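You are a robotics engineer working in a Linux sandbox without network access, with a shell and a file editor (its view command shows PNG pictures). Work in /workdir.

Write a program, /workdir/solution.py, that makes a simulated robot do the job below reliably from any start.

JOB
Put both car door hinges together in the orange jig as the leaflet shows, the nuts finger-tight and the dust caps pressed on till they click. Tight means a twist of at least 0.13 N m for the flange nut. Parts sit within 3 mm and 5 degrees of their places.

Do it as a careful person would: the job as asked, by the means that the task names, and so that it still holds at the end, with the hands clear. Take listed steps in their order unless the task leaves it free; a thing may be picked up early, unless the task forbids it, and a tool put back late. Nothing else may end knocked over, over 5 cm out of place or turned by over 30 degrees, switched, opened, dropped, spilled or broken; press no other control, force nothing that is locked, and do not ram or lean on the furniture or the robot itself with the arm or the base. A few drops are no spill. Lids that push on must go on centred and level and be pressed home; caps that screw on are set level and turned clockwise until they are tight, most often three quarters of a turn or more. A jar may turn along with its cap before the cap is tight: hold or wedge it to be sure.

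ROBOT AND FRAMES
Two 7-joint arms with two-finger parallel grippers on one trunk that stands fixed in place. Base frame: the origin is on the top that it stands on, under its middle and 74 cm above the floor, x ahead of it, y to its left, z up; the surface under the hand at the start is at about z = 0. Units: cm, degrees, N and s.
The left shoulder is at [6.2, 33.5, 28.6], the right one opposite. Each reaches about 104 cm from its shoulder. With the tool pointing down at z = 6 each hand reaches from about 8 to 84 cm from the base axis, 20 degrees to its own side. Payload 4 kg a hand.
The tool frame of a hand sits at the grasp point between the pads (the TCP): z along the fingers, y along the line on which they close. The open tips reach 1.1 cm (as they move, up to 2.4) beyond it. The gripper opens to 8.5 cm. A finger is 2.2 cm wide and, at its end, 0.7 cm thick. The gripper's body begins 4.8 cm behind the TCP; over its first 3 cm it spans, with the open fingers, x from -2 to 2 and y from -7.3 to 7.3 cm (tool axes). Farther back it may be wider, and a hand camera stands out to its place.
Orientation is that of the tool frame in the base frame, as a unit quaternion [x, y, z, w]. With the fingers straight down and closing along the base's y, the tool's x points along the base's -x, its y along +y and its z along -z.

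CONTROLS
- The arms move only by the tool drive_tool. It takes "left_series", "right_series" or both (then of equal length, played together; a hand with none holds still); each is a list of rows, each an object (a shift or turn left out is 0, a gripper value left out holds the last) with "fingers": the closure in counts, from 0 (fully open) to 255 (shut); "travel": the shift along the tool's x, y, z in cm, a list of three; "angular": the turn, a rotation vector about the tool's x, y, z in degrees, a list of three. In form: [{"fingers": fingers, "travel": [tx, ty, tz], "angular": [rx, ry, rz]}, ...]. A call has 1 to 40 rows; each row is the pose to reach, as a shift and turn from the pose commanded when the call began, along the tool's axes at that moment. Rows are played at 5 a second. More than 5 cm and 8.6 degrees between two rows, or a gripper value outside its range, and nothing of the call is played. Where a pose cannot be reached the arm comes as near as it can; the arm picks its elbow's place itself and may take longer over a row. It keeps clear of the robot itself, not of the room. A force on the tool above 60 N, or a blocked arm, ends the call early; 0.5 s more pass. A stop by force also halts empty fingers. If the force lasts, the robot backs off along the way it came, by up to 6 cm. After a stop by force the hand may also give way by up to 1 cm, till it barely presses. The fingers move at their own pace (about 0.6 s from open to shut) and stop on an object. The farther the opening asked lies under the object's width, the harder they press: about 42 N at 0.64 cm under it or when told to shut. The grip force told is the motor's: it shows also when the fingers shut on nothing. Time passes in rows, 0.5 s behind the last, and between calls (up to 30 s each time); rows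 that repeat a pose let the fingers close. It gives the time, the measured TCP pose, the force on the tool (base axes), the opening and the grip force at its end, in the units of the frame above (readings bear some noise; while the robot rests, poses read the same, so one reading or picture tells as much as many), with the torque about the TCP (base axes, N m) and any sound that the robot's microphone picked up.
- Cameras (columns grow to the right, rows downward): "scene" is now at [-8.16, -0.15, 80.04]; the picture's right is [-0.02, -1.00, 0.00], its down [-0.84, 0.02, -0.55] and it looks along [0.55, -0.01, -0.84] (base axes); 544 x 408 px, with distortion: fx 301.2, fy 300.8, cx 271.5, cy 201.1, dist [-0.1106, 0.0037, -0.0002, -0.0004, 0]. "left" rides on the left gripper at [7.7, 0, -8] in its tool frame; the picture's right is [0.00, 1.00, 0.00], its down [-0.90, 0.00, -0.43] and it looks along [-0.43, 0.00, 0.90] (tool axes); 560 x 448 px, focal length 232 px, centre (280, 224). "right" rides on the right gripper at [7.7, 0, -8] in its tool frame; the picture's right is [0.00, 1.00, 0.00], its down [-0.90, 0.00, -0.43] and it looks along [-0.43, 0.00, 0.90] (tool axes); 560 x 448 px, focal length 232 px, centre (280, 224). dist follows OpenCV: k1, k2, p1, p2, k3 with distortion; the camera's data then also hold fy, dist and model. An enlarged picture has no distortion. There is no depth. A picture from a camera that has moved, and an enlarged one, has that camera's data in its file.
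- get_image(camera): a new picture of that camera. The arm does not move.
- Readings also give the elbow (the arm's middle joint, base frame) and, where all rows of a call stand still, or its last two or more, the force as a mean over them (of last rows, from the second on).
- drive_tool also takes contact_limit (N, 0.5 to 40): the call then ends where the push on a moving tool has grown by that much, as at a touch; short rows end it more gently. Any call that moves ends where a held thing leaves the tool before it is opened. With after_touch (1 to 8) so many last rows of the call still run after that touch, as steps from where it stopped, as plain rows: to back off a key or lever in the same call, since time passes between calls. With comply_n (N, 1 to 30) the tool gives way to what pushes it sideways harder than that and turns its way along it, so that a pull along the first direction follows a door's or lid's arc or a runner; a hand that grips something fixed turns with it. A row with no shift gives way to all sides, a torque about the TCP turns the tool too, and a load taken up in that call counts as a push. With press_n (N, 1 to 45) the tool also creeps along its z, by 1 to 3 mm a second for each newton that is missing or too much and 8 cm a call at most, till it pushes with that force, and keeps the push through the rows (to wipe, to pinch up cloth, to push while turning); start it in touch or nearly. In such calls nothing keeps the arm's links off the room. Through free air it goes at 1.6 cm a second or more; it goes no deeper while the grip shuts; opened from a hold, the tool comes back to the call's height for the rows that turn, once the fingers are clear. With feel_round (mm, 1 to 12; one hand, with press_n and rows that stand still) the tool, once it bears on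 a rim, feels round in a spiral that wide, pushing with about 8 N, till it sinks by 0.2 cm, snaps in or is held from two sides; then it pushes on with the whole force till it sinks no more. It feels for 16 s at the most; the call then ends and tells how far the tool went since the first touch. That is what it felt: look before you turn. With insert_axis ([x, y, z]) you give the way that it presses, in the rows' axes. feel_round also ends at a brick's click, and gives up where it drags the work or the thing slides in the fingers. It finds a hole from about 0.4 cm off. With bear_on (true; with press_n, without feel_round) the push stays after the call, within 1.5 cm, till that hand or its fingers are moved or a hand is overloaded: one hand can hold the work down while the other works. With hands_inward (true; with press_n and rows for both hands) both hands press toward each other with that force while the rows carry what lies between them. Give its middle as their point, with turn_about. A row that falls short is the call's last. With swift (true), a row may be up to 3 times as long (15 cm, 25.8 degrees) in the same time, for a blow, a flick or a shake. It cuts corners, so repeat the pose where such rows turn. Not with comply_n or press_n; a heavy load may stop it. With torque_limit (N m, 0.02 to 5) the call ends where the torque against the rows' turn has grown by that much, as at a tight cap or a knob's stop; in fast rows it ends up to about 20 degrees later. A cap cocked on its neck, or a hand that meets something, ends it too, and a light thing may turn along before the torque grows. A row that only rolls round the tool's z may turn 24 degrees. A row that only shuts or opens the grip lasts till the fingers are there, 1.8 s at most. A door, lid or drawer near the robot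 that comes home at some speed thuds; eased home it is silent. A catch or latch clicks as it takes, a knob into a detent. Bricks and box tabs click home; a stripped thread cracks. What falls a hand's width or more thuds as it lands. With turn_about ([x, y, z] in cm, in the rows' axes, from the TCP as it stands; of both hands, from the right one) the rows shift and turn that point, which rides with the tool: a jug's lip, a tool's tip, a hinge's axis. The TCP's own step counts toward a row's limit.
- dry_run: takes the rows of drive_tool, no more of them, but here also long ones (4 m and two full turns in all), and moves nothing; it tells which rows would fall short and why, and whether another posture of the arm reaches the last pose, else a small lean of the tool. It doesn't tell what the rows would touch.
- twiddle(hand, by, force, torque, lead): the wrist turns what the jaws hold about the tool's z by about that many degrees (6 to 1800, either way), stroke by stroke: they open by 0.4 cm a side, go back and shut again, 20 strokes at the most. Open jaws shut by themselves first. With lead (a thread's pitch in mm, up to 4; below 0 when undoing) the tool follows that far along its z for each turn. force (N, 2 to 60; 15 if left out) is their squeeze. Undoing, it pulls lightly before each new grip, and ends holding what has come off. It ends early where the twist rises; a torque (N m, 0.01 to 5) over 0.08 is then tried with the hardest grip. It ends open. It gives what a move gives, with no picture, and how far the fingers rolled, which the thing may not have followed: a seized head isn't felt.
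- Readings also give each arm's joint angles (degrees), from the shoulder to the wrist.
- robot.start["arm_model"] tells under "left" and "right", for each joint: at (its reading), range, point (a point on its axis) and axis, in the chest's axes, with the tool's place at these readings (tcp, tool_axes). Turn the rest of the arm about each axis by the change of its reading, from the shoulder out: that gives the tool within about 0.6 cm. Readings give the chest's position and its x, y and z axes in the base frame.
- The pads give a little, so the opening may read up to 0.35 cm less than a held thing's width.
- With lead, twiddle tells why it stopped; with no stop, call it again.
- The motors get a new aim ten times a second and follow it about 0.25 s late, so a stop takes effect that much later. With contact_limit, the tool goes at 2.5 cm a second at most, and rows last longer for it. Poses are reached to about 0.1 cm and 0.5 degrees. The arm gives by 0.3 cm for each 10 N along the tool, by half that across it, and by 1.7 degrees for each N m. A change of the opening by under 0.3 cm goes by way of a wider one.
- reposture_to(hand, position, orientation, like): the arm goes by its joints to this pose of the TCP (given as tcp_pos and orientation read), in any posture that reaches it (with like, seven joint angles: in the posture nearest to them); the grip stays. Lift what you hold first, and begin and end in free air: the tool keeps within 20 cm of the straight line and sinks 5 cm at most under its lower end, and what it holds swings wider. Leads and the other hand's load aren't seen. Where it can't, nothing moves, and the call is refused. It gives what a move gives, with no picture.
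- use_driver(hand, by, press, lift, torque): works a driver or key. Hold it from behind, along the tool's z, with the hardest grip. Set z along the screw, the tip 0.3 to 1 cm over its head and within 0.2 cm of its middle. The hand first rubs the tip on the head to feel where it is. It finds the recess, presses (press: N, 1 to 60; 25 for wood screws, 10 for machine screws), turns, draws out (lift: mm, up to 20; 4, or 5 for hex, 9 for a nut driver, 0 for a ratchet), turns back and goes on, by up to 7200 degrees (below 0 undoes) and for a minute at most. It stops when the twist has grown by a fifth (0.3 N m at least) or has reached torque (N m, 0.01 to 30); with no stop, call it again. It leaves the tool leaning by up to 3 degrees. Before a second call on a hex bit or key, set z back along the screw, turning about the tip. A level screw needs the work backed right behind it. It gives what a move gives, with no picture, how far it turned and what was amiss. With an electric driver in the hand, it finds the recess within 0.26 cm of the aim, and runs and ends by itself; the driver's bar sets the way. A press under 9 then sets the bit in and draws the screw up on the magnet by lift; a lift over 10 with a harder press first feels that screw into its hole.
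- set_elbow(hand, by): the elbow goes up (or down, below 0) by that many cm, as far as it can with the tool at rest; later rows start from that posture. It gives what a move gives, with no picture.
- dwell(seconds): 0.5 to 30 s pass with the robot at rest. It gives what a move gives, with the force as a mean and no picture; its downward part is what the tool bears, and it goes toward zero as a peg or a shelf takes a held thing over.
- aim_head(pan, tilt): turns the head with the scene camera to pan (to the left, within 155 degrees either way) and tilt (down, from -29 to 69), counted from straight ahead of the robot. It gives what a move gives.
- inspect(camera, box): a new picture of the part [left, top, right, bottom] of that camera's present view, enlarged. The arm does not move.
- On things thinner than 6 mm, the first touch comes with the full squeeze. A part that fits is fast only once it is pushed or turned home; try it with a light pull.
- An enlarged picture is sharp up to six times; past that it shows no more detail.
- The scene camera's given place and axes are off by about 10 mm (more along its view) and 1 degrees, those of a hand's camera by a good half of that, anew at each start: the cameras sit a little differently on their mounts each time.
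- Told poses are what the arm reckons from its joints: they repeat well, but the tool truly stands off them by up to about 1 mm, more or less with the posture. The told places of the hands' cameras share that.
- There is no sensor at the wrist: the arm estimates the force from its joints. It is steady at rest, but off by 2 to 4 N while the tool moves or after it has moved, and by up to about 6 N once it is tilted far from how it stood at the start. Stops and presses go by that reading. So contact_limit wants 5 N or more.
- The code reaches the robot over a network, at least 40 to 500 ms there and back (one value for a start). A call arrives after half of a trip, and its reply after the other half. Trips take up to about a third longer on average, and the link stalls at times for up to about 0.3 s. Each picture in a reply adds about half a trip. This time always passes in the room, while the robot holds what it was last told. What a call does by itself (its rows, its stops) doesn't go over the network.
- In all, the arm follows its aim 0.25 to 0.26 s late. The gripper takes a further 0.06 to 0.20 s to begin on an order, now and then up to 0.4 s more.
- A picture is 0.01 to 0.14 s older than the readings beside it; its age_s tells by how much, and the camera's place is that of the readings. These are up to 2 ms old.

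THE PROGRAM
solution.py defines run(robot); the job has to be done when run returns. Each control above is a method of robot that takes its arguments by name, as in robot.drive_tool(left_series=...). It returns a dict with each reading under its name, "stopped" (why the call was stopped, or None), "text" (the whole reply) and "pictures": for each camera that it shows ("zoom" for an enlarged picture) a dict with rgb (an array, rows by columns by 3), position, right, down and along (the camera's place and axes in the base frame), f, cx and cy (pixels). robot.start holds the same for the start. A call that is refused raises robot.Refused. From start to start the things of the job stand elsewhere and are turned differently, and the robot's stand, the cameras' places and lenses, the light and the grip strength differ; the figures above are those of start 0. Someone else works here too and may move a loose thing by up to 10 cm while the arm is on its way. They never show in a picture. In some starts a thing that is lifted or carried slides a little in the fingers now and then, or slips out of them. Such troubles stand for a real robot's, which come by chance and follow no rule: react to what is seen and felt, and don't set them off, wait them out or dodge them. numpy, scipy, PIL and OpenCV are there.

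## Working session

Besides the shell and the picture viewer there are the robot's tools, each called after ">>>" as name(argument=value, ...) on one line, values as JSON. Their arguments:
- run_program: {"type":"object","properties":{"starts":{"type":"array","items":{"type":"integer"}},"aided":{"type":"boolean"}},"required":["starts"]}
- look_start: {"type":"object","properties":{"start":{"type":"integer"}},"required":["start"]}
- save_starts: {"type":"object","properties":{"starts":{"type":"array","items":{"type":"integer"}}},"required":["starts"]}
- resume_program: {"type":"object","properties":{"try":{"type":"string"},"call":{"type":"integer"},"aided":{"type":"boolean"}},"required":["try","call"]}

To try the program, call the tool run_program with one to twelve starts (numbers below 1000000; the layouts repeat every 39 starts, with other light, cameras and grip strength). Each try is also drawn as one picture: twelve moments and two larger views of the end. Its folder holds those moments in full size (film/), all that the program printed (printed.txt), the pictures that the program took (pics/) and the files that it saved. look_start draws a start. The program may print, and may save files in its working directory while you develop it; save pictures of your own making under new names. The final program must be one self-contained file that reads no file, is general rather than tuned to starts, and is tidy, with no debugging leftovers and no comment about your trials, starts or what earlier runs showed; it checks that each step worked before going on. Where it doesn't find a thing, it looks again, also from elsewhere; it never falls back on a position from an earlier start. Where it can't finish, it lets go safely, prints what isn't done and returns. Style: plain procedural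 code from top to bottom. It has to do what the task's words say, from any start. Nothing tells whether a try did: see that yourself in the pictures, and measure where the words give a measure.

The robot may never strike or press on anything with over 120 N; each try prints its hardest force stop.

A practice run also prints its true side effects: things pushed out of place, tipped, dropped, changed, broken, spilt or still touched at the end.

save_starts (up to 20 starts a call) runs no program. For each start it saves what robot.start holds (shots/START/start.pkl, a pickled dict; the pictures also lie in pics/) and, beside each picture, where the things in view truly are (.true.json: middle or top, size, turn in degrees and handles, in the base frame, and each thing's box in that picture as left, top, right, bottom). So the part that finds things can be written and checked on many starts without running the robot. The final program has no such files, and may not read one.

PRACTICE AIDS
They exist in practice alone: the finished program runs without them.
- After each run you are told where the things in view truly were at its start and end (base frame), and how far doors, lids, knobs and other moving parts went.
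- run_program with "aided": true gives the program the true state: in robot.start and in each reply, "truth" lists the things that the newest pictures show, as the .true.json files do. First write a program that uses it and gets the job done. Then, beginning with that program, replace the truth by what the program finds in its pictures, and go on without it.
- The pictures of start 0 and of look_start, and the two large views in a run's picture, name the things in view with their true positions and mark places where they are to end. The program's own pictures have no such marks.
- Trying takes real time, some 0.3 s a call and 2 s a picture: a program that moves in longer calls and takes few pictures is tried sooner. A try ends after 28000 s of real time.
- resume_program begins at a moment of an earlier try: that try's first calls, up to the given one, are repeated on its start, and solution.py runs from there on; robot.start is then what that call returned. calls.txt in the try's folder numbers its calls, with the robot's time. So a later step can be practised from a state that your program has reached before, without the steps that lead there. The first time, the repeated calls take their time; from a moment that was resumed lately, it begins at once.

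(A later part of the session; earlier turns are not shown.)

```bash
cd /workdir && cat src/g_scan.py src/h_plan.py
```

```text
# ---------------------------------------------------------------- finding the loose parts

ROUND = ('bush', 'nut', 'cap')
LEAVES = ('body', 'blue', 'yellow')
STOCK = dict(board=2, body=2, blue=1, yellow=1, bush=4, nut=2, cap=2)
SHARP = 0.06


def loose(cell, kind=None):
    return [thing for thing in cell['things'] if thing['kind'] in STOCK and 'side' not in thing and kind in (None, thing['kind'])]


def missing(cell, kind):
    return sum(thing['kind'] == kind for thing in cell['things']) < STOCK[kind]


def middle(kind, pose):
    corners = FORMS[kind]['hull']
    return carry(pose, (corners.min(0) + corners.max(0)) / 2)


def screens(things, point):
    """The things that may hide something at this point, as outline wants them."""
    return [(FORMS[thing['kind']], thing['pose'], -0.02) for thing in things
            if norm(thing['pose'][:2, 3] - point[:2]) < dict(jig=20, leaflet=45, board=9, wall=0, post=0, base=0).get(thing['kind'], 10)]


@lru_cache(None)
def attitudes(kind):
    """The turns, but for the heading, in which a thing may lie; the usual ones come first."""
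    if kind in ROUND:
        return [turn(x=tilt) for tilt in (0, 180, 22, 45, 68, 90, 112, 135, 158)]
    pieces = [ConvexHull(corners) for corners in FORMS[kind]['corners']]
    weight = np.average([piece.points.mean(0) for piece in pieces], axis=0, weights=[piece.volume for piece in pieces])
    hull, downs = ConvexHull(FORMS[kind]['hull']), [np.array([0, 0, -1.0])]
    for face, plane in zip(hull.simplices, hull.equations):
        shares = np.linalg.solve(np.r_[np.c_[hull.points[face].T, plane[:3]], [[1, 1, 1, 0]]], [*weight, 1])[:3]
        if shares.min() > 0 and max(down @ plane[:3] for down in downs) < 0.97:
            downs.append(plane[:3])
    return [turn(*Rotation.align_vectors([(0, 0, -1)], [down])[0].as_rotvec(degrees=True)) for down in downs]


def lay(view, kind, pose, things):
    """Slides a thing along the line of sight to where it rests on the table, a board or the jig."""
    centre = middle(kind, pose)
    corners = (carry(pose, FORMS[kind]['hull'])[::3] - centre) * [0.75, 0.75, 1]
    floors = columns([thing for thing in things if thing['kind'] in ('jig', 'board')])
    for level in (0, 0.77, 1.02, 1.55, 2.216, 3.52):
        place = on_level(view, project(view, centre), level - corners[:, 2].min())
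        if all(((corners + place) @ planes[:, :3].T + planes[:, 3]).max(1).min() > -0.15 for _, _, planes in floors):
            break
    return shift(*place - centre) @ pose


def trim_solid(corners, heights):
    """The corners of the part of a convex solid where the heights of its corners are positive."""
    keep = heights > 0
    shares = (heights[keep, None] / (heights[keep, None] - heights[~keep]))[..., None]
    return np.r_[corners[keep], (corners[keep, None] * (1 - shares) + corners[~keep] * shares).reshape(-1, 3)]


def silhouettes(view, step, shapes, level):
    """Where in the picture, thinned by step, the parts above this level of some (shape, pose, margin in cm) show."""
    mask = np.zeros(view['warmth'][::step, ::step].shape, np.uint8)
    for form, pose, margin in shapes:
        for corners in form['corners']:
            corners = carry(pose, corners)
            local = carry(inv(view['pose']), trim_solid(corners, corners[:, 2] - level))
            local = trim_solid(local, local[:, 2] - 1)
            if len(local):
                rim = cv2.convexHull(np.round(pixels(view, local) / step).astype(np.int32))
                cv2.fillConvexPoly(mask, rim, 1)
                cv2.polylines(mask, [rim], True, 1, int(np.clip(2 * margin * view['f'] / local[:, 2].max() / step, 1, 99)))
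    return mask > 0


def strays(cell, view):
    """Marks in the view where the table, a board or the jig should show, and where something else does.

    Gives the patches of the latter as (area, points at table height), the largest first."""
    step = max(2, int(0.15 / grain(view, shift(*on_level(view, view['centre'], 0)))))
    uv = np.stack(np.meshgrid(*(np.arange(0, size, step) for size in view['rgb'].shape[1::-1])), -1)
    colour = np.log(cv2.GaussianBlur(view['rgb'].astype(np.float32), (0, 0), step * 0.6)[::step, ::step] + 4)
    jig = cell['jig']['pose']
    surfaces = [(jig, 0, cell['table'] + [[2], [-2]], None), (jig, 1.03, [(-11.8, -1.7), (11.8, 7.5)], 9)]
    surfaces += [(jig, 2.22, [(x - 3.7, 1.85), (x + 3.7, 4.8)], 0.35) for x in (-4.96, 4.96)]
    surfaces += [(board['pose'], 0.78, [(-4.7, -4.8), (4.7, 5.0)], 0.3) for board in loose(cell, 'board')]
    blinds = [(FORMS[thing['kind']], thing['pose'], 1.5 if thing['kind'] in BERTH else 0.25) for thing in cell['things'] if thing['kind'] != 'wall']
    blinds += [(form, pose, swell + 0.25) for form, pose, swell in view['covers']]
    bare, odd = np.zeros((2, *colour.shape[:2]), bool)
    for frame, level, (low, high), shading in surfaces:
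        points = on_level(view, uv, level)
        local = carry(inv(frame), points)[..., :2]
        free = ((local > low) & (local < high)).all(-1) & (norm(points - view['pose'][:3, 3]) < 75)
        if level == 1.03:
            free &= (np.abs(local) > (4.8, 0.8)).any(-1) & (norm(np.abs(local) - (6.157, 0)) > 0.9)
        if free.any():
            free &= ~silhouettes(view, step, blinds, level)
        if shading is None:
            odd |= free & (np.abs(colour[..., 0] - colour[..., 2] - cell['tone'][view['hand']][0] - 0.05) > 0.17)
        elif free.any():
            change = colour - np.median(colour[free], axis=0)
            odd |= free & ((np.ptp(change, axis=-1) > 0.3) | (np.abs(change[..., 1]) > shading))
        bare |= free
    view['marks'] = step, bare, odd
    labels, count = ndimage.label(ndimage.binary_closing(ndimage.binary_opening(odd, np.ones((2, 2))), iterations=2))
    patches = [on_level(view, uv[labels == k + 1], 0) for k in range(count)]
    areas = [len(patch) * (step * grain(view, shift(*patch.mean(0)))) ** 2 for patch in patches]
    return sorted([(area, patch) for area, patch in zip(areas, patches) if area > 0.35], key=lambda pair: -pair[0])


def fill(view, kind, pose):
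    """How much of a thing's silhouette is marked as odd, less how much of its close surroundings is."""
    step, bare, odd = view['marks']
    inner = silhouettes(view, step, [(FORMS[kind], pose, 0)], -1)
    away = ndimage.distance_transform_edt(~inner) * step * grain(view, pose)
    inside, around = bare & inner, bare & (away > 0.25) & (away < 0.7)
    return (odd & inside).sum() / max(inside.sum(), 0.25 * inner.sum(), 1) - (odd & around).sum() / max(around.sum(), 1)


def candidate(cell, view, kind, pose, doubt, odds=1.0, pegged=False):
    """Fits a resting thing that may be doubt cm off; gives it with the evidence for it, which is 0 if it is not there."""
    form, fine, others = FORMS[kind], grain(view, pose), screens(cell['things'], pose[:3, 3])
    rock = 0 if min(lean(pose), 180 - lean(pose)) < 1 else 8
    spread = doubt, doubt, 0, rock, rock, dict(nut=10, bush=0, cap=0).get(kind, 5) + rock
    pose = refit([view], form, pose, spread, np.geomspace(max(doubt / 2, fine), 0.7 * fine, 3), others)
    if rock:
        pose = refit([view], form, lay(view, kind, pose, cell['things']), np.divide(spread, 3), (fine, 0.7 * fine), others)
    share, count = support(view, form, pose, others)
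    full = 1.0 if pegged else fill(view, kind, pose)
    inner = carry(pose, np.concatenate([0.85 * corners + 0.15 * corners.mean(0) for corners in form['corners']]))
    warmth = np.median(sample(view['warmth'], project(view, inner))) - cell['tone'][view['hand']][0]
    there = share > (0.48 if kind == 'cap' else 0.38) and full > 0.35 and (kind == 'board' or (warmth > 0.1 if kind == 'bush' else warmth < -0.05))
    return dict(kind=kind, pose=pose, share=share, evidence=there * odds * full * (share - 0.25) * count * form['step'])


def candidates(cell, view, kind, spot, reach, usual):
    """The best fits of a thing of this kind near a spot on the table, lying in the usual ways or in the others."""
    first = 2 if kind in ROUND and grain(view, shift(*spot)) < SHARP else 1
    ranked = []
    for attitude in attitudes(kind)[:first] if usual else attitudes(kind)[first:]:
        yaws = range(0, 360, 30) if kind in ROUND else range(0, 360, 10)
        if kind in ROUND and usual:
            yaws = (0, 15, 30, 45) if kind == 'nut' and lean(attitude) < 1 else (0,)
        centred = attitude @ shift(*-middle(kind, np.eye(4)))
        place = shift(*on_level(view, project(view, spot), -carry(centred, FORMS[kind]['hull'])[:, 2].min()))
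        spins = (0, 20, 40) if kind == 'nut' and not usual else (0,)
        poses = [place @ turn(z=yaw) @ centred @ turn(z=spin) for yaw in yaws for spin in spins]
        ranked += hunt(view, FORMS[kind], poses, reach, 0.08 if kind in ROUND else 0.2)[:4 if kind == 'board' else 2]
    return [candidate(cell, view, kind, pose if kind == 'board' else lay(view, kind, pose, cell['things']), 0.3,
                      0.75 if not usual else 1 if lean(pose) < 1 else 0.9)
            for _, pose in sorted(ranked, key=lambda pair: -pair[0])[:5]]


def shown(cell, view, points, margin=3):
    """Tells which points lie in the picture and behind neither the robot, the leaflet nor a fitted part."""
    seen = within(view, project(view, points), margin)
    tall = [(FORMS[thing['kind']], thing['pose'], 0.3) for thing in cell['things'] if thing['kind'] == 'leaflet' or 'side' in thing]
    for form, place, swell in view['covers'] + tall:
        seen &= ~hidden(form, carry(inv(place), points), carry(inv(place), view['pose'][:3, 3]), swell)
    return seen


def in_sight(cell, view, kind, pose):
    corners = np.concatenate([corners[::max(1, len(corners) // 8)] for corners in FORMS[kind]['corners']])
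    return shown(cell, view, carry(pose, corners)).mean() > 0.8


def admit(cell, view, fits):
    """Adds the best of the fits to the known things, unless it would take another thing's place."""
    fits = [fit for fit in fits if fit['evidence'] > 0 and in_sight(cell, view, fit['kind'], fit['pose']) and not any(
        norm(middle(fit['kind'], fit['pose']) - middle(thing['kind'], thing['pose'])) < 1.7
        for thing in cell['things'] if thing['kind'] in ROUND + LEAVES)]
    cell['things'] += sorted(fits, key=lambda fit: fit['evidence'])[-1:]
    return bool(fits)


def without(things, *gone):
    return [thing for thing in things if not any(thing is other for other in gone)]


def scan(cell, view):
    """Brings the known things up to date with a view, and the list of spots where something unknown shows."""
    stale = [thing for thing in loose(cell) if in_sight(cell, view, thing['kind'], thing['pose'])]
    cell['things'] = without(cell['things'], *stale)
    strays(cell, view)
    for thing in stale:
        if thing['kind'] not in ROUND:
            fit = candidate(cell, view, thing['kind'], thing['pose'], 0.4)
            admit(cell, view, [fit] if fit['share'] > 0.48 else [])
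    unexplained = []
    while True:
        patches = strays(cell, view)
        pegs = [board['pose'] @ shift(x, y, 2.065) @ turn(x=over) for board in loose(cell, 'board') for (x, y), over in zip(PEGS, (0, 180))]
        found = False
        for peg in pegs:
            if all(norm(bush['pose'][:2, 3] - peg[:2, 3]) > 1 for bush in loose(cell, 'bush')) and in_sight(cell, view, 'bush', peg):
                ways = ((0, 1), (180, 0.7 * (grain(view, peg) < SHARP)))
                found |= admit(cell, view, [candidate(cell, view, 'bush', peg @ turn(x=over) @ shift(z=-0.515), 0.2, odds, True) for over, odds in ways])
        for area, patch in [] if found else patches:
            if all(norm(patch.mean(0) - spot) > 0.7 for spot, _ in unexplained):
                if explain(cell, view, area, patch):
                    break
                unexplained.append((patch.mean(0), area))
        else:
            if not found:
                break
    cell['lost'] |= {thing['kind']: thing['pose'][:3, 3] for thing in stale if missing(cell, thing['kind'])}
    cell['unexplained'] = [spot for spot in cell['unexplained'] if not in_sight(cell, view, 'cap', shift(*spot))]
    cell['unexplained'] += [spot for spot, area in unexplained if area > 1.5]


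def explain(cell, view, area, patch):
    """Tries the kinds of things on a patch, the large ones first, and tells whether one was found."""
    spot, size = (patch.min(0) + patch.max(0)) / 2, norm(np.ptp(patch, axis=0)) / 2
    for kinds, least, reach in ((('board',), 45, size - 5), (LEAVES, 6, size - 1), (ROUND, 0, size - 1)):
        if area > least:
            fits = [fit for kind in kinds for fit in candidates(cell, view, kind, spot, np.clip(reach, 1.7, 12), True)]
            sure = any(fit['evidence'] > 0 and fit['share'] > (0.68 if kinds is ROUND else 0.5) for fit in fits)
            if not sure and 1.5 < area < 50 and grain(view, shift(*spot)) < SHARP:
                fits += [fit for kind in kinds if missing(cell, kind)
                         for fit in candidates(cell, view, kind, spot, np.clip(reach, 1.2, 4), False)]
            if admit(cell, view, fits):
                return True
    return False


def search(cell, kinds, centre, spread):
    """Looks over the table, first within about spread cm of the centre, until all things of these kinds are known."""
    grid = np.stack(np.meshgrid(*(np.arange(low + 4, high - 4, 3.0) for low, high in cell['table'].T), 0), -1).reshape(-1, 3)
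    spots = carry(cell['jig']['pose'], grid)
    tall = [thing for thing in cell['things'] if thing['kind'] in BERTH]
    for _, _, planes in columns(tall):
        spots = spots[(spots @ planes[:, :3].T + planes[:, 3]).max(1) > 0]
    spots = spots[np.min([norm(spots - shoulder(hand)) for hand in cell['hands']], axis=0) < 100]
    doubt = np.exp(-(norm(spots - centre) / spread) ** 2) + 0.03 * np.exp(-(norm(spots - cell['jig']['pose'][:3, 3]) / 45) ** 2)
    fields = np.exp(-(norm(spots[:, None] - spots) / 17) ** 4)
    eyes, tried = [], []
    for _ in range(18):
        if not any(missing(cell, kind) for kind in kinds):
            return
        here = tool(cell, cell['working'] or cell['hands'][0])[:3, 3]
        worth = fields @ doubt / (1 + norm(spots - here) / 100)
        odd = [spot for spot in cell['unexplained'] if all(norm(spot - other) > 3 for other in tried)]
        if odd and worth.max() < 12:
            point, distance, span = min(odd, key=lambda spot: norm(spot - centre)), 22, 26
            tried.append(point)
        else:
            point, distance, span = spots[worth.argmax()], 45, 60
            doubt *= 1 - 0.4 * fields[worth.argmax()]
        hand = aim_at(cell, point, distance, cell['hands'], shun=eyes)
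        if hand:
            view = snap(cell, hand, point, span)
            scan(cell, view)
            eyes.append(view['pose'][:3, 3])
            doubt[shown(cell, view, spots, 30)] *= 0.1


# ---------------------------------------------------------------- choosing grasps

HOVER = 8.0
SPINS = np.arange(0, 360, 15)
# The middle of the two faces, the directions to close along (None: any), the width, how far the tips go beyond, a penalty.
PINCHES = dict(
    body=[((x, 2.47, 2.9), (90, 270), 0.58, 0.75, abs(x) / 4) for x in (0, -1.9, 1.9)] +
         [((0, 2.47, 2.9), (0, 180), 6.32, 0.75, 3), ((0, 2.47, 1.5), (0, 180), 6.32, 0.3, 5), ((0, 0, 2.7), None, 1.18, 0.75, 6)],
    bush=[((0, 0, 0.75), None, 1.58, 0.3, 0), ((0, 0, 0.18), None, 2.38, 0.35, 1)],
    nut=[((0, 0, 0.72), range(30, 360, 60), 1.7, 0.2, 0), ((0, 0, 0.5), None, 2.04, 0.3, 3)],
    cap=[((0, 0, 0.8), None, 2.49, 0.3, 0)],
    **{kind: [((4.07 * s, y, 3.2), (0, 180), 0.6, 0.9, abs(y + 1.4) / 2) for y in (-1.4, -3.3)] +
             [((4.07 * s, -1.89, z), (90, 270), 5.32, 0.75, 8 - 1.5 * z) for z in (3.2, 1.6)] +
             [((0, 0, 0.9), (90 - 19 * s, 270 - 19 * s), 2.89, 0.5, 8)] for kind, s in (('blue', -1), ('yellow', 1))})


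def grasps(part, tilts):
    """Ways to pinch a part with the tool tilted about the closing line: the tool's poses, the widths and the costs."""
    pose, found = part['pose'], []
    level = np.degrees(np.arctan2(pose[2, 0], -pose[2, 1])) if 1 < lean(pose) < 179 else 0
    for centre, angles, width, depth, penalty in PINCHES[part['kind']]:
        variants = [(tilt, aside, back) for tilt in tilts for aside in (0, 0.7 * np.sign(tilt))[:1 + (tilt != 0)]
                    for back in np.arange(0, depth + (0.21 if tilt else 0.01), 0.15)]
        local = np.array([turn(y=tilt) @ shift(-aside, 0, depth - back - fingertip(width)) for tilt, aside, back in variants])
        costs = np.array([penalty + abs(aside) + 6 * back for _, aside, back in variants])
        for angle in level + SPINS if angles is None else angles:
            across = pose[:3, :3] @ turn(z=angle)[:3, 0]
            if abs(across[2]) < 0.2:
                frame = shift(*carry(pose, centre))
                down = across * across[2] - (0, 0, 1)
                frame[:3, :3] = np.c_[np.cross(across, down / norm(down)), across, down / norm(down)]
                found.append((frame @ local, np.full(len(local), width), costs))
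    return [np.concatenate(column) for column in zip(*found)] if found else (np.zeros((0, 4, 4)), np.zeros(0), np.zeros(0))


def slant_cost(cosines):
    slants = np.degrees(np.arccos(np.clip(cosines, -1, 1)))
    return np.where(slants > 61, np.inf, (slants / 25) ** 2)


def reach_cost(hand, poses, start):
    """What it costs to work at these tool poses and above them, coming from start."""
    return 2 * np.maximum(strain(hand, poses), strain(hand, shift(z=HOVER) @ poses)) \
        + np.abs(posture(hand, poses) - posture(hand, start[None])).max(1) / 90


def squeeze_cost(hand, poses, width, gap, things):
    """What it costs that the hand, open or shut, comes close to things at these poses; infinite where it touches them."""
    costs = np.full(len(poses), np.inf)
    clear = room(hand, poses, np.r_[hand_balls(gap), hand_balls(round(width + 0.12, 2))], things, 0.1) > 0.03
    if clear.any():
        costs[clear] = 25 * (0.4 - room(hand, shift(z=0.5) @ poses[clear], hand_balls(gap), things, 0.4))
    return costs


def best_place(cell, job, goals, things, limit=np.inf):
    """The cost and the tool pose of the best way to hold the pinched part at one of the goals (poses, costs)."""
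    places = goals[0] @ inv(job['hold'])
    able = np.flatnonzero((np.abs(places[:, 2, 1]) < 0.2) & (places[:, 2, 2] < -0.48))
    if len(able):
        costs = goals[1][able] + reach_cost(job['hand'], places[able], job['grasp'])
        first = [k for k in np.argsort(costs)[:30] if costs[k] < limit]
        if first:
            costs = costs[first] + squeeze_cost(job['hand'], places[able[first]], job['width'], job['gap'], things)
            return costs.min(), places[able[first[costs.argmin()]]]
    return np.inf, None


def plan(cell, part, goals, tilts=(0,), hands=None, ghosts=()):
    """The cheapest way to pinch a part and to hold it at one of the goals (poses, costs), or None."""
    poses, widths, costs = grasps(part, tilts)
    if not len(poses) or not len(goals[0]):
        return None
    ups = np.unique(goals[0][:, 2, :3].round(3), axis=0) @ part['pose'][:3, :3].T
    costs = costs + slant_cost(-poses[:, 2, 2]) + slant_cost((-poses[:, :3, 2] @ ups.T).max(1))
    options = []
    for hand in hands or cell['hands']:
        totals = costs + reach_cost(hand, poses, tool(cell, hand)) + 1.5 * (hand != cell['working'])
        for other, pose in cell['failed']:
            totals += 6 * (other == hand) * (norm(poses[:, :3, 3] - pose[:3, 3]) < 1.5) * ((poses[:, :3, :3] * pose[:3, :3]).sum((1, 2)) > 2.7)
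        options += [(totals[k], hand, k) for k in np.flatnonzero(np.isfinite(totals))]
    things, best = [*cell['things'], *ghosts], dict(cost=np.inf)
    for cost, hand, k in sorted(options)[:2500]:
        if cost + goals[1].min() >= best['cost'] - 1:
            break
        job = dict(hand=hand, part=part, grasp=poses[k], width=widths[k], hold=inv(poses[k]) @ part['pose'])
        if carry(job['hold'], FORMS[part['kind']]['hull'])[:, 2].min() < -4.2:
            continue
        squeeze, job['gap'] = min((squeeze_cost(hand, poses[k:k + 1], widths[k], gap, things)[0], gap)
                                  for gap in np.round(widths[k] + np.array([0.9, 0.55]), 2))
        if cost + squeeze < best['cost']:
            more, job['place'] = best_place(cell, job, goals, without(things, part), best['cost'] - cost - squeeze)
            best = min(best, job | dict(cost=cost + squeeze + more), key=lambda job: job['cost'])
    return best if 'hand' in best else None


def free_spots(cell, hand):
    """A few open places on the table, near the jig, where this hand works with ease, each with its cost."""
    grid = np.stack(np.meshgrid(np.arange(-42.0, 43, 2), np.arange(-26.0, 27, 2), 0), -1).reshape(-1, 3)
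    spots = carry(cell['jig']['pose'], grid[(grid[:, :2] > cell['table'][0] + 10).all(1)])
    clear = np.full(len(spots), 11.0)
    for _, _, planes in columns(cell['things']):
        clear = np.minimum(clear, (spots @ planes[:, :3].T + planes[:, 3]).max(1))
    for spot in cell['unexplained']:
        clear = np.minimum(clear, norm(spots - spot) - 2)
    strains = {other: strain(other, np.array([shift(*spot + (0, 0, 5)) @ turn(z=np.degrees(np.arctan2(*(spot - shoulder(other))[1::-1]))) @ DOWN
                                              for spot in spots])) for other in cell['hands']}
    costs = np.where(clear > 5, 0.8 * (11 - clear), np.inf) + 0.08 * norm(spots - cell['jig']['pose'][:3, 3]) \
        + 2 * strains[hand] + np.minimum(np.max(list(strains.values()), axis=0), 3)
    chosen = []
    while len(chosen) < 3 and np.isfinite(costs.min()):
        chosen.append((spots[costs.argmin()], costs.min()))
        costs[norm(spots - chosen[-1][0]) < 8] = np.inf
    return chosen


def resting_places(cell, hand, kind, stance, up):
    """Goals (poses, costs) for setting a part down in the open in one of the turns of a stance.

    Unless its axis up then points upward, it is headed so that a hand can come at it from that side."""
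    centred = [way @ shift(*-middle(kind, np.eye(4))) for way in stance]
    resting = [shift(z=-carry(way, FORMS[kind]['hull'])[:, 2].min()) @ way for way in centred]
    axis, goals = stance[0][:3, :3] @ up, []
    halfway = turn(z=np.degrees(np.arctan2(axis[1], axis[0]))) @ turn(y=min(45, np.degrees(np.arccos(np.clip(axis[2], -1, 1))) / 2))
    for spot, cost in free_spots(cell, hand):
        for yaw in range(0, 360, 30):
            frame = shift(*spot) @ turn(z=yaw)
            nexts = np.array([frame @ halfway @ shift(z=3) @ turn(z=half) @ DOWN for half in (0, 180)])
            later = min(20, *(2 * strain(other, nexts).min() for other in cell['hands'])) if axis[2] < 0.9 else 0
            goals += [(shift(z=drop) @ frame @ way, cost + later + 5 * drop) for drop in (0, 0.3, 0.6) for way in resting]
    return np.array([pose for pose, _ in goals]).reshape(-1, 4, 4), np.array([cost for _, cost in goals])


def plan_hop(cell, part, up):
    """A plan to set the part down in the open with its axis up nearer to upright, or at least no farther from it; or None."""
    kind, now = part['kind'], part['pose'][2, :3]
    if kind in ROUND:
        stances = [[turn(x=0 if up[2] > 0 else 180)], [turn(x=90) @ turn(z=spin) for spin in SPINS], [turn(x=180 if up[2] > 0 else 0)]]
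    else:
        stances = [[attitude] for attitude in sorted(attitudes(kind), key=lean)]
    for stance in stances:
        if stance[0][2, :3] @ up > now @ up - 0.3 and max(way[2, :3] @ now for way in stance) > -0.45:
            jobs = [plan(cell, part, resting_places(cell, hand, kind, stance, up), range(-60, 61, 10), [hand]) for hand in cell['hands']]
            if any(jobs):
                return min(filter(None, jobs), key=lambda job: job['cost'])
    return None


# ---------------------------------------------------------------- where the parts belong

PIN = 4.955, 3.363
# For each step of the leaflet: its name, the kinds for the left and the right hinge, and the part's place over the pin's axis.
STEPS = (('body leaf', ('body', 'body'), shift(z=2.216)),
         ('lower bush', ('bush', 'bush'), shift(z=3.27)),
         ('door leaf', ('blue', 'yellow'), shift(z=3.62)),
         ('upper bush', ('bush', 'bush'), shift(z=5.44) @ turn(x=180)),
         ('flange nut', ('nut', 'nut'), shift(z=5.44)),
         ('dust cap', ('cap', 'cap'), shift(z=5.7)))


def fitted(cell, side):
    return [thing for thing in cell['things'] if thing.get('side') == side]


def seat(cell, side, place):
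    """The pose of a part that has this place on the left (-1) or the right (1) hinge."""
    pin = cell['jig']['pose'] @ shift(side * PIN[0], PIN[1])
    if fitted(cell, side):
        pin[:2, 3] = fitted(cell, side)[0]['pose'][:2, 3]
    return pin @ place


def plan_fit(cell, part, goal):
    """A plan to take a part that stands the right way up straight to its goal with the tool pointing down, or None.

    An upper bush is let go just above its seat, since the fingers that hold its flange meet the door leaf first."""
    if part['pose'][2, 2] * goal[2, 2] < 0.995:
        return None
    poses = np.array([shift(z=0.25 * (goal[2, 2] < 0)) @ goal @ turn(z=spin) for spin in (SPINS if part['kind'] in ROUND else [0])])
    job = plan(cell, part, (poses, np.zeros(len(poses))))
    return job and job | dict(direct=True)
```

```bash
cd /workdir && ls runs/015_start64 | head -30 | tr '\n' ' '; echo; grep -n "INSTALL\|>>\|held \|pin \|lower ->\|STOP" runs/015_start64/log.txt | sed -n '40,200p' | cut -c1-230 | sed 's/J \[[^]]*\]//' 
```

```text
calls.txt cell0039.pkl cell0056.pkl cell0073.pkl cell0090.pkl cell0107.pkl cell0124.pkl cell0143.pkl cell0163.pkl cell0182.pkl cell0202.pkl cell0237.pkl cell0255.pkl film film.png log.txt pics printed.txt solution.py v000.pkl v001.pkl v002.pkl v003.pkl v004.pkl v005.pkl v006.pkl v007.pkl v008.pkl v009.pkl v010.pkl 
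185: 287 245.1   lower -> 0.0
190: 295 250.2   held 0.59 [0.0, -0.16, 0.01] [-0.0, 0.5, -0.0]
191: 295 250.2   pin [-0.09, -0.04] -0.0
193: 299 253.8 drive r 14 {'contact_limit': 8} [28.81, 0.19, 8.18] F [0.0, -0.0, 2.0] g 2.31  STOP stopped in row 9 (right hand): the force on the tool changed by as much as was asked; the commanded
194: 299 253.8   lower -> 1.04
195: 305 256.5 drive r 3 {'press_n': 9, 'feel_round': 4} [28.75, 0.09, 7.4] F [1.0, 1.0, 2.0] g 2.31  STOP stopped in row 3 (right hand): it sank and bears again, or is held from two sides; the comm
200: 309 260.2   pin [-0.05, -0.07] -0.3
201: 309 260.2 >>       in_place 0.79 [ 0.02 -0.03  0.  ] [-0.1 -0.   0.1]
202: 309 260.2 INSTALL bush 1 call 163
211: 324 277.3   lower -> 0.0
216: 331 282.4   held 0.74 [0.01, 0.1, 0.04] [-0.0, -0.3, 0.0]
217: 331 282.4   pin [0.1, 0.07] -0.9
220: 339 286.9   lower -> 0.24
225: 347 290.5   pin [0.13, 0.09] -0.6
226: 347 290.5 >>       in_place 0.83 [0.   0.   0.01] [0.1 0.  0.1]
227: 347 290.5 INSTALL nut -1 call 182
235: 357 298.9   lower -> 0.02
240: 365 304.9   held 0.67 [0.03, 0.08, 0.04] [-0.1, 0.4, 0.1]
241: 365 304.9   pin [-0.01, 0.04] -0.4
244: 370 308.6   lower -> 0.21
247: 655 480.3 twidd l 0 {'by': 1800, 'force': 15, 'torque': 0.2, 'lead': 1.5} [28.88, 0.03, 8.31] F [1.0, 0.0, 0.0] g 2.6  STOP the twist at the wrist rose to the torque asked for fingers rolled: 2
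252: 660 483.6   pin [-0.08, -0.09] 0.2
253: 660 483.6 >>       in_place 0.66 [-0.01 -0.    0.02] [-0.  -0.  -1.4]
254: 660 483.6 INSTALL nut 1 call 202
263: 678 502.2   lower -> -0.01
266: 679 504.6 >>     the fingers closed to 0.0 cm on the nut
281: 701 524.8   lower -> -0.06
286: 711 530.9   held 0.61 [-0.03, -0.08, 0.01] [0.0, -1.0, -0.0]
287: 711 530.9   pin [0.02, 0.14] -0.3
289: 716 534.6 drive r 10 {'contact_limit': 8} [28.86, -9.97, 9.15] F [1.0, 0.0, 2.0] g 1.72  STOP stopped in row 9 (right hand): the force on the tool changed by as much as was asked; the commanded 
290: 716 534.6   lower -> 0.14
293:1005 715.4 twidd r 0 {'by': 1800, 'force': 15, 'torque': 0.2, 'lead': 1.5} [28.82, -9.97, 8.49] F [0.0, 1.0, 1.0] g 2.6  STOP the twist at the wrist rose to the torque asked for fingers rolled: 
298:1009 718.7   pin [-0.07, 0.06] -0.0
299:1009 718.7 >>       in_place 0.67 [-0.   -0.02  0.04] [-0.2  0.1 29.8]
300:1009 718.7 INSTALL cap -1 call 237
308:1018 728.0   lower -> -0.01
313:1026 733.2   held 0.6 [-0.14, -0.11, 0.04] [0.0, -0.2, -0.0]
314:1026 733.2   pin [-0.12, -0.08] 0.0
317:1031 737.0   lower -> -0.01
323:1043 743.3   pin [-0.12, 0.02] -0.1
324:1043 743.3 >>       in_place 0.71 [-0.02  0.01 -0.07] [-0.1  0.  -0.2]
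325:1043 743.3 INSTALL cap 1 call 255
333:1053 753.5   lower -> 0.04
338:1065 761.2   held 0.63 [-0.19, -0.13, 0.26] [0.0, -1.4, -0.0]
339:1065 761.2   pin [-0.08, -0.03] -0.5
341:1070 764.5 drive r 10 {'contact_limit': 8} [28.92, -9.76, 9.27] F [1.0, 1.0, 2.0] g 2.48  STOP stopped in row 8 (right hand): the force on the tool changed by as much as was asked; the commanded p
342:1070 764.5   lower -> 0.32
349:1084 773.0   pin [-0.11, -0.04] 0.2
350:1084 773.0 >>       in_place 0.38 [-0.02  0.02 -0.03] [-0.  -0.  -0.2]
351:1084 773.0 >>       NOT CONFIRMED False
```

```bash
cd /workdir && sed -n '325,356p' runs/015_start64/log.txt | sed 's/J \[[^]]*\]//' | cut -c1-520; echo ------; grep -n "INSTALL\|>>\|held \|pin \|lower ->\|STOP" runs/015_start70/log.txt | sed 's/J \[[^]]*\]//' | cut -c1-170 | sed 's/stopped in row//; s/the force on the tool changed by.*/TOUCH/'
```

```text
1043 743.3 INSTALL cap 1 call 255
1043 743.3   plan cap [30.66, -49.92, -0.0] h-0 l0 right cost 3.7 w2.49 g3.39 tilt 0/0 True
1047 747.6 drive r 17  [30.54, -49.85, 10.88] F [2.0, 2.0, -0.0] g 8.52   right joints allow a turn about the tool's z of: [220.0, -310.0]
1048 747.6 VIEW 45 call 258 look_again right 18
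1048 747.6   scan: board0.63 board0.76 cap0.73 odd []
1048 747.6   plan cap [30.81, -49.85, -0.0] h-0 l0 right cost 2.9 w2.49 g3.39 tilt 0/0 True
1050 749.9 drive r 6  [30.77, -49.86, 7.33] F [1.0, 0.0, 1.0] g 3.32   right joints allow a turn about the tool's z of: [200.0, -310.0]
1053 753.5 drive r 15 {'contact_limit': 8} [30.83, -49.84, 2.9] F [1.0, 1.0, 2.0] g 3.32   right joints allow a turn about the tool's z of: [200.0, -310.0]
1053 753.5   lower -> 0.04
1055 754.5 drive r 1  [30.84, -49.84, 2.9] F [1.0, 1.0, 2.0] g 2.48   right joints allow a turn about the tool's z of: [200.0, -310.0]
1057 755.5 drive r 2  [30.82, -49.85, 6.94] F [1.0, -0.0, -1.0] g 2.48   right joints allow a turn about the tool's z of: [190.0, -310.0]
1064 761.2 drive r 25  [28.73, -9.9, 11.82] F [0.0, 0.0, 1.0] g 2.48   right joints allow a turn about the tool's z of: [270.0, -240.0]
1065 761.2 VIEW 46 call 266 insert right 9
1065 761.2   held 0.63 [-0.19, -0.13, 0.26] [0.0, -1.4, -0.0]
1065 761.2   pin [-0.08, -0.03] -0.5
1067 762.3 drive r 2  [28.96, -9.82, 10.83] F [0.0, 2.0, 1.0] g 2.48   right joints allow a turn about the tool's z of: [270.0, -240.0]
1070 764.5 drive r 10 {'contact_limit': 8} [28.92, -9.76, 9.27] F [1.0, 1.0, 2.0] g 2.48  STOP stopped in row 8 (right hand): the force on the tool changed by as much as was asked; the commanded pose now lies on the row's line, as far along as the tool got right joints allow a turn about the tool's z of: [260.0, -230.0]
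1070 764.5   lower -> 0.32
1074 766.7 drive r 8 {'press_n': 16} [29.0, -9.65, 8.68] F [-2.0, 0.0, 16.0] g 2.48   right joints allow a turn about the tool's z of: [260.0, -230.0]
1079 768.8 drive r 8 {'press_n': 22} [28.99, -9.66, 8.65] F [-3.0, -1.0, 21.0] g 2.48   right joints allow a turn about the tool's z of: [260.0, -230.0]
1081 770.4 drive r 1  [28.98, -9.66, 8.67] F [1.0, 1.0, 1.0] g 3.4   right joints allow a turn about the tool's z of: [260.0, -230.0]
1082 771.4 drive r 2  [28.92, -9.78, 11.86] F [1.0, 1.0, -0.0] g 3.4   right joints allow a turn about the tool's z of: [270.0, -240.0]
1083 773.0 drive r 5  [28.95, -9.75, 15.89] F [0.0, 2.0, -0.0] g 8.52   right joints allow a turn about the tool's z of: [270.0, -240.0]
1084 773.0 VIEW 47 call 274 in_place right 14
1084 773.0   pin [-0.11, -0.04] 0.2
1084 773.0 >>       in_place 0.38 [-0.02  0.02 -0.03] [-0.  -0.  -0.2]
1084 773.0 >>       NOT CONFIRMED False
1088 777.0 drive r 16  [57.48, -26.73, 62.02] F [0.0, 2.0, -1.0] g 8.52   right joints allow a turn about the tool's z of: [170.0, -170.0]
------
35:  98  95.3 INSTALL body -1 call 39
43: 109 108.3   lower -> 0.02
48: 126 116.7   held 0.73 [0.07, -0.11, 0.04] [0.0, 1.0, 0.1]
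51: 133 121.6   lower -> 0.16
56: 140 126.3 >>       in_place 0.77 [-0.08  0.01  0.09] [-0.1 -0.1 -0.1]
57: 140 126.3 INSTALL body 1 call 56
67: 160 148.6   lower -> -0.01
72: 176 156.5   held 0.32 [0.03, 0.08, -0.02] [-0.1, -0.3, -0.1]
75: 182 161.7   lower -> 0.16
80: 189 166.5 >>       in_place 0.67 [ 0.08 -0.03  0.02] [-0.2 -0.1  0.5]
81: 189 166.5 INSTALL bush -1 call 76
89: 199 178.7   lower -> 0.08
94: 210 184.8   held 0.54 [0.04, 0.07, 0.02] [-0.0, 0.1, 0.0]
95: 210 184.8   pin [0.1, 0.06] -0.4
97: 219 190.6 drive l 16 {'contact_limit': 8} [28.78, -0.06, 6.18] F [-2.0, -0.0, 2.0] g 1.53  STOP  15 (left hand): TOUCH
98: 219 190.6   lower -> 0.19
103: 226 195.1   pin [0.1, 0.07] 0.1
104: 226 195.1 >>       in_place 0.77 [-0.01 -0.03  0.03] [ 0.1 -0.1  0.1]
105: 226 195.1 INSTALL bush 1 call 93
114: 243 213.1   lower -> 0.03
119: 251 219.0   held 0.64 [0.08, -0.03, 0.01] [0.0, 0.4, -0.0]
120: 251 219.0   pin [-0.08, 0.08] 0.1
123: 257 225.1   lower -> 0.14
128: 263 229.9   pin [-0.07, 0.08] 0.2
129: 263 229.9 >>       in_place 0.8 [-0.01 -0.03  0.01] [ 0.  -0.1 -0. ]
130: 263 229.9 INSTALL blue -1 call 112
138: 273 241.9   lower -> 0.03
144: 288 252.4   held 0.62 [0.03, -0.09, 0.07] [-0.2, 0.9, -0.2]
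145: 288 252.4   pin [0.0, 0.03] 0.1
148: 297 258.1   lower -> 0.11
153: 303 262.9   pin [-0.03, 0.0] 0.1
154: 303 262.9 >>       in_place 0.78 [-0.03  0.04  0.05] [-0.   0.4  0.3]
155: 303 262.9 INSTALL yellow 1 call 130
163: 311 274.3   lower -> -0.02
168: 323 281.8   held 0.78 [-0.06, -0.1, 0.05] [-0.2, -0.7, 0.1]
169: 323 281.8   pin [-0.03, 0.09] 0.0
172: 332 287.6   lower -> 0.07
177: 338 292.6   pin [-0.02, 0.04] -0.0
178: 338 292.6 >>       in_place 0.75 [-0.01  0.04 -0.03] [-0.1 -0.2  0.5]
179: 338 292.6 INSTALL bush -1 call 147
187: 349 304.9   lower -> -0.01
192: 361 312.0   held 0.8 [-0.03, -0.11, 0.05] [-0.0, 1.0, -0.0]
193: 361 312.0   pin [-0.11, 0.05] 0.2
196: 369 317.3   lower -> 0.23
201: 377 322.4   pin [-0.08, -0.03] 0.3
202: 377 322.4 >>       in_place 0.84 [0.02 0.03 0.01] [ 0.2 -0.   0. ]
203: 377 322.4 INSTALL bush 1 call 164
211: 390 335.4   lower -> -0.01
216: 400 342.2   held 0.74 [0.01, -0.08, 0.02] [-0.0, 1.1, -0.0]
217: 400 342.2   pin [-0.07, 0.08] -0.3
220: 408 347.5   lower -> 0.24
225: 416 352.4   pin [-0.07, 0.09] -0.0
226: 416 352.4 >>       in_place 0.83 [-0.    0.03  0.02] [ 0.2  0.1 -0. ]
227: 416 352.4 INSTALL nut -1 call 181
235: 425 362.9   lower -> 0.03
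240: 435 368.4   held 0.66 [-0.01, -0.1, 0.03] [0.0, -0.0, -0.0]
241: 435 368.4   pin [-0.1, 0.04] 0.4
242: 437 370.6 drive r 2  [28.64, -0.05, 10.94] F [-0.0, 1.0, -0.0] g 0.0  STOP  2 (right hand): the held thing left the tool; the commanded pose is now the
243: 437 370.6 >>      2 (right hand): the held thing left the tool; the commanded pose is now the measured one
260: 465 402.9   lower -> -0.0
265: 476 410.4   held 0.7 [-0.01, 0.08, 0.04] [-0.0, -0.5, 0.0]
266: 476 410.4   pin [0.09, 0.06] 0.7
269: 482 415.0   lower -> 0.17
272: 751 586.6 twidd l 0 {'by': 1800, 'force': 15, 'torque': 0.2, 'lead': 1.5} [28.82, 0.01, 8.34] F [-1.0, 0.0, 1.0] g 2.58  STOP the twist at the wrist rose to the torq
277: 756 590.7   pin [0.0, -0.03] 0.3
278: 756 590.7 >>       in_place 0.61 [-0.06 -0.    0.1 ] [ 0.2 -0.1 28.7]
279: 756 590.7 INSTALL nut 1 call 223
288: 776 612.2   lower -> 0.06
291: 780 616.1 drive r 14  [19.31, 0.32, 7.02] F [-2.0, 1.0, 0.0] g 0.0  STOP  1 (right hand): the held thing left the tool; the commanded pose is now the m
292: 780 616.1 >>      1 (right hand): the held thing left the tool; the commanded pose is now the measured one
310: 829 657.9   lower -> -0.01
315: 847 671.6   lower -> 0.02
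330: 875 699.7   lower -> 0.06
333: 878 702.4 >>     the fingers closed to 0.0 cm on the nut
341: 889 706.8 >>     the nut is not where it was
356: 919 735.0   lower -> -0.06
361: 932 744.8   lower -> -0.02
371: 952 760.6   lower -> -0.0
376: 973 773.9   lower -> -0.04
386: 990 788.5   lower -> -0.03
391: 999 794.3   held 0.58 [-0.05, 0.11, 0.25] [-0.0, -0.4, 0.0]
392: 999 794.3   pin [-0.06, 0.04] -0.5
395:1005 798.8   lower -> 0.08
398:1305 977.0 twidd l 0 {'by': 1800, 'force': 15, 'torque': 0.2, 'lead': 1.5} [28.79, -9.92, 8.47] F [0.0, 1.0, 0.0] g 2.58  STOP the twist at the wrist rose to the torq
403:1310 981.2   pin [0.01, -0.04] -0.0
404:1310 981.2 >>       in_place 0.6 [-0.    0.01  0.06] [ 0.3  0.  29.1]
405:1310 981.2 INSTALL cap -1 call 328
414:1333 999.9   lower -> 0.02
419:1344 1006.3   held 0.63 [-0.07, -0.12, 0.04] [-0.0, -1.3, -0.0]
420:1344 1006.3   pin [-0.08, -0.06] 0.4
423:1352 1011.0   lower -> 0.05
429:1367 1018.3   pin [-0.13, -0.08] -0.1
430:1367 1018.3 >>       in_place 0.76 [ 0.03 -0.   -0.01] [ 0.  -0.1  0.1]
431:1367 1018.3 INSTALL cap 1 call 348
439:1380 1029.6   lower -> 0.01
444:1394 1036.4   held 0.74 [0.0, -0.13, 0.09] [0.1, -0.6, -0.0]
445:1394 1036.4   pin [-0.06, -0.03] 0.1
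447:1402 1041.0 drive r 11 {'contact_limit': 8} [28.85, -9.82, 9.24] F [-1.0, 1.0, 0.0] g 2.45  STOP  9 (right hand): TOUCH
448:1402 1041.0   lower -> 0.46
449:1416 1046.0 drive r 3 {'press_n': 9, 'feel_round': 4} [28.77, -9.85, 8.47] F [-2.0, 1.0, 2.0] g 2.45  STOP  3 (right hand): it sank and bears again, or 
456:1440 1055.6   pin [-0.09, -0.06] -0.2
457:1440 1055.6 >>       in_place 0.68 [-0.02 -0.01 -0.09] [ 0.  -0.1 -0.2]
458:1440 1055.6 >>       NOT CONFIRMED False
```

```bash
cd /workdir && f() { sed -n "$2" runs/$1/log.txt | sed 's/J \[[^]]*\]//; s/\(left\|right\) joints allow a turn[^]]*\]//' | cut -c1-330; }; f 015_start64 '254,282p'; echo; f 015_start70 '279,392p' | grep -v "drive\|lower"; echo; f 015_start70 '445,460p'
```

```text
 660 483.6 INSTALL nut 1 call 202
 660 483.6   plan nut [16.21, 21.09, 0.0] h49 l0 right cost 2.8 w1.7 g2.6 tilt 0/0 True
 665 488.9 drive l 21  [57.69, 26.58, 62.02] F [-2.0, 0.0, -1.0] g 8.52   
 671 496.0 drive r 32  [16.52, 21.39, 10.97] F [-0.0, -0.0, 1.0] g 8.52   
 672 496.0 VIEW 36 call 207 look_again right 18
 673 496.0   scan: cap0.73 cap0.75 board0.63 board0.76 nut0.65 odd []
 673 496.0   plan nut [16.46, 21.24, 0.0] h52 l0 right cost 0.6 w1.7 g2.6 tilt 0/0 True
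 675 498.6 drive r 5  [16.4, 21.24, 7.41] F [2.0, 0.0, -0.0] g 2.69   
 678 502.2 drive r 15 {'contact_limit': 8} [16.4, 21.26, 2.9] F [2.0, 1.0, 2.0] g 2.69   
 678 502.2   lower -> -0.01
 679 503.4 drive r 1  [16.43, 21.27, 2.92] F [0.0, 1.0, 1.0] g 0.0   
 679 504.6 drive r 1  [16.43, 21.27, 2.91] F [1.0, 1.0, 1.0] g 2.6   
 679 504.6 >>     the fingers closed to 0.0 cm on the nut
 681 506.3 drive r 6  [16.45, 21.22, 8.9] F [1.0, 0.0, -1.0] g 2.6   
 681 506.3   plan nut [16.46, 21.24, 0.0] h52 l0 right cost 1.2 w1.7 g2.6 tilt 0/0 True
 686 511.8 drive r 24  [16.47, 21.22, 10.95] F [2.0, 0.0, 1.0] g 8.52   
 687 511.8 VIEW 37 call 216 look_again right 18
 688 511.8   scan: cap0.73 cap0.75 board0.63 board0.76 nut0.63 odd []
 690 511.8 VIEW 38 call 217 look_again right 60
 691 511.8   scan: cap0.73 cap0.75 board0.63 board0.76 nut0.53 odd []
 691 511.8   plan nut [9.7, 14.91, 0.0] h14 l0 right cost 0.8 w1.7 g2.6 tilt 0/0 True
 695 518.4 drive r 19  [9.69, 14.91, 10.9] F [1.0, -0.0, 1.0] g 8.52   
 696 518.4 VIEW 39 call 220 look_again right 18
 697 518.4   scan: cap0.73 cap0.75 board0.63 board0.76 nut0.66 odd []
 697 518.4   plan nut [9.72, 14.93, 0.0] h28 l0 right cost 0.7 w1.7 g2.6 tilt 0/0 True
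 699 521.2 drive r 6  [9.68, 14.91, 7.47] F [1.0, 0.0, 1.0] g 2.64   
 701 524.8 drive r 15 {'contact_limit': 8} [9.7, 14.99, 2.85] F [2.0, 1.0, 1.0] g 2.64   
 701 524.8   lower -> -0.06
 702 525.7 drive r 1  [9.7, 15.0, 2.86] F [1.0, 1.0, 2.0] g 1.72   

 756 590.7 INSTALL nut 1 call 223
 757 590.7   plan nut [20.7, -1.37, 0.98] h-138 l84 right cost 21.5 w2.04 g2.59 tilt 40/44 False
 767 602.5 VIEW 40 call 228 look_again right 18
 769 602.5   scan: board0.80 board0.78 cap0.87 cap0.85 nut0.47 odd []
 769 602.5   plan nut [20.04, -0.99, 0.67] h-115 l45 right cost 8.6 w2.04 g2.94 tilt 32/14 False
 780 616.1 >>     stopped in row 1 (right hand): the held thing left the tool; the commanded pose is now the measured one
 787 622.7 VIEW 41 call 240 search right 60
 789 622.7   scan: board0.80 board0.78 cap0.85 cap0.87 nut0.66 odd []
 789 622.7   plan nut [19.93, -0.8, 0.0] h30 l0 right cost 1.3 w1.7 g2.6 tilt 0/0 True
 793 628.2 VIEW 42 call 243 look_again right 18
 794 628.2   scan: board0.80 board0.78 cap0.85 cap0.87 nut0.69 odd []
 799 628.2   plan nut [19.86, -0.79, 1.03] h1 l180 left cost 28.3 w2.04 g2.94 tilt 30/60 False
 813 645.0 VIEW 43 call 248 look_again left 18
 814 645.0   scan: board0.80 board0.78 cap0.85 cap0.87 nut0.57 odd []
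 819 645.0   plan nut [19.89, -0.75, 1.03] h-0 l180 left cost 26.2 w2.04 g2.94 tilt 30/60 False
 850 674.4   plan nut [43.07, 4.62, 1.02] h150 l90 left cost 20.5 w2.04 g2.94 tilt 40/50 False
 857 681.9 VIEW 44 call 261 look_again left 18
 858 681.9   scan: board0.80 board0.78 cap0.87 cap0.58 nut0.60 odd []
 858 681.9   plan nut [42.73, 4.77, 1.02] h147 l101 left cost 24.6 w2.04 g2.94 tilt 50/51 False
 868 691.9 VIEW 45 call 265 look_again left 18
 869 691.9   scan: board0.80 board0.78 cap0.87 cap0.58 nut0.54 odd []
 869 691.9   plan nut [42.67, 4.96, 1.0] h148 l98 left cost 20.7 w2.04 g2.94 tilt 50/48 False
 878 702.4 >>     the fingers closed to 0.0 cm on the nut
 880 704.5   plan nut [42.67, 4.96, 1.0] h148 l98 left cost 26.7 w2.04 g2.94 tilt 50/48 False
 884 706.8 VIEW 46 call 274 look_again left 18
 885 706.8   scan: board0.80 board0.78 cap0.87 cap0.58 nut0.55 odd []
 887 706.8 VIEW 47 call 275 look_again left 60
 889 706.8   scan: board0.80 cap0.87 board0.65 cap0.67 odd [[1.0, -7.0, 0.0], [41.0, 3.0, -0.0]]
 889 706.8 >>     the nut is not where it was
 896 715.6 VIEW 48 call 279 search left 60
 898 715.6   scan: board0.65 board0.71 cap0.73 cap0.75 odd [[1.0, -7.0, 0.0], [41.0, 3.0, 0.0]]
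 903 720.9 VIEW 49 call 282 search left 26
 904 720.9   scan: board0.65 board0.71 cap0.73 cap0.75 nut0.44 odd [[1.0, -7.0, 0.0]]
 905 720.9   plan nut [41.67, 3.33, 0.99] h-61 l90 left cost 7.4 w2.04 g2.94 tilt 0/0 False
 911 726.7 VIEW 50 call 285 look_again left 18
 912 726.7   scan: board0.65 board0.71 cap0.73 cap0.75 nut0.52 odd [[1.0, -7.0, 0.0]]
 912 726.7   plan nut [41.89, 3.4, 1.16] h-64 l112 left cost 7.9 w2.04 g2.94 tilt 10/12 False
 936 747.4   plan nut [41.62, -6.49, 1.02] h-30 l90 left cost 18.4 w2.04 g2.94 tilt 40/50 False
 941 751.4 VIEW 51 call 298 look_again left 18
 943 751.4   scan: board0.65 board0.71 cap0.73 cap0.75 nut0.63 odd [[1.0, -7.0, 0.0], [35.0, -8.0, 0.0], [34.0, -6.0, 0.0]]
 944 751.4   plan nut [41.19, -6.72, 1.0] h-29 l100 left cost 22.8 w2.04 g2.94 tilt 40/60 False
 976 776.6   plan nut [41.32, 11.06, 0.0] h-30 l0 left cost 1.0 w1.7 g2.6 tilt 0/0 True
 981 780.5 VIEW 52 call 311 look_again left 18
 983 780.5   scan: board0.65 board0.71 cap0.73 cap0.75 nut0.66 odd [[1.0, -7.0, 0.0], [35.0, -8.0, 0.0], [34.0, -6.0, 0.0]]
 983 780.5   plan nut [41.36, 11.16, 0.0] h25 l0 left cost 0.7 w1.7 g2.6 tilt 0/0 True
 999 794.3 VIEW 53 call 319 insert left 9
 999 794.3   held 0.58 [-0.05, 0.11, 0.25] [-0.0, -0.4, 0.0]
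 999 794.3   pin [-0.06, 0.04] -0.5

1394 1036.4   pin [-0.06, -0.03] 0.1
1396 1038.2 drive r 2  [28.79, -10.01, 11.0] F [-2.0, -0.0, 0.0] g 2.48   
1402 1041.0 drive r 11 {'contact_limit': 8} [28.85, -9.82, 9.24] F [-1.0, 1.0, 0.0] g 2.45  STOP stopped in row 9 (right hand): the force on the tool changed by as much as was asked; the commanded pose now lies on the row's line, as far along as the tool got 
1402 1041.0   lower -> 0.46
1416 1046.0 drive r 3 {'press_n': 9, 'feel_round': 4} [28.77, -9.85, 8.47] F [-2.0, 1.0, 2.0] g 2.45  STOP stopped in row 3 (right hand): it sank and bears again, or is held from two sides; the commanded pose is now the measured one  | the right tool went since the first touch: [-0.14, -0.06, -0.75]
1424 1048.4 drive r 8 {'press_n': 16} [28.76, -9.85, 8.44] F [-3.0, -1.0, 15.0] g 2.45   
1431 1050.8 drive r 8 {'press_n': 22} [28.74, -9.84, 8.33] F [-5.0, -2.0, 22.0] g 2.45   
1435 1052.5 drive r 1  [28.72, -9.86, 8.36] F [-2.0, 2.0, 1.0] g 3.37   
1436 1053.7 drive r 2  [28.74, -9.82, 11.55] F [-0.0, -1.0, -1.0] g 3.37   
1438 1055.6 drive r 5  [28.77, -9.85, 15.51] F [-2.0, 1.0, 0.0] g 8.53   
1440 1055.6 VIEW 60 call 368 in_place right 14
1440 1055.6   pin [-0.09, -0.06] -0.2
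1440 1055.6 >>       in_place 0.68 [-0.02 -0.01 -0.09] [ 0.  -0.1 -0.2]
1440 1055.6 >>       NOT CONFIRMED False
1445 1060.6 drive r 16  [57.42, -26.63, 62.11] F [-2.0, -1.0, -1.0] g 8.53   
```

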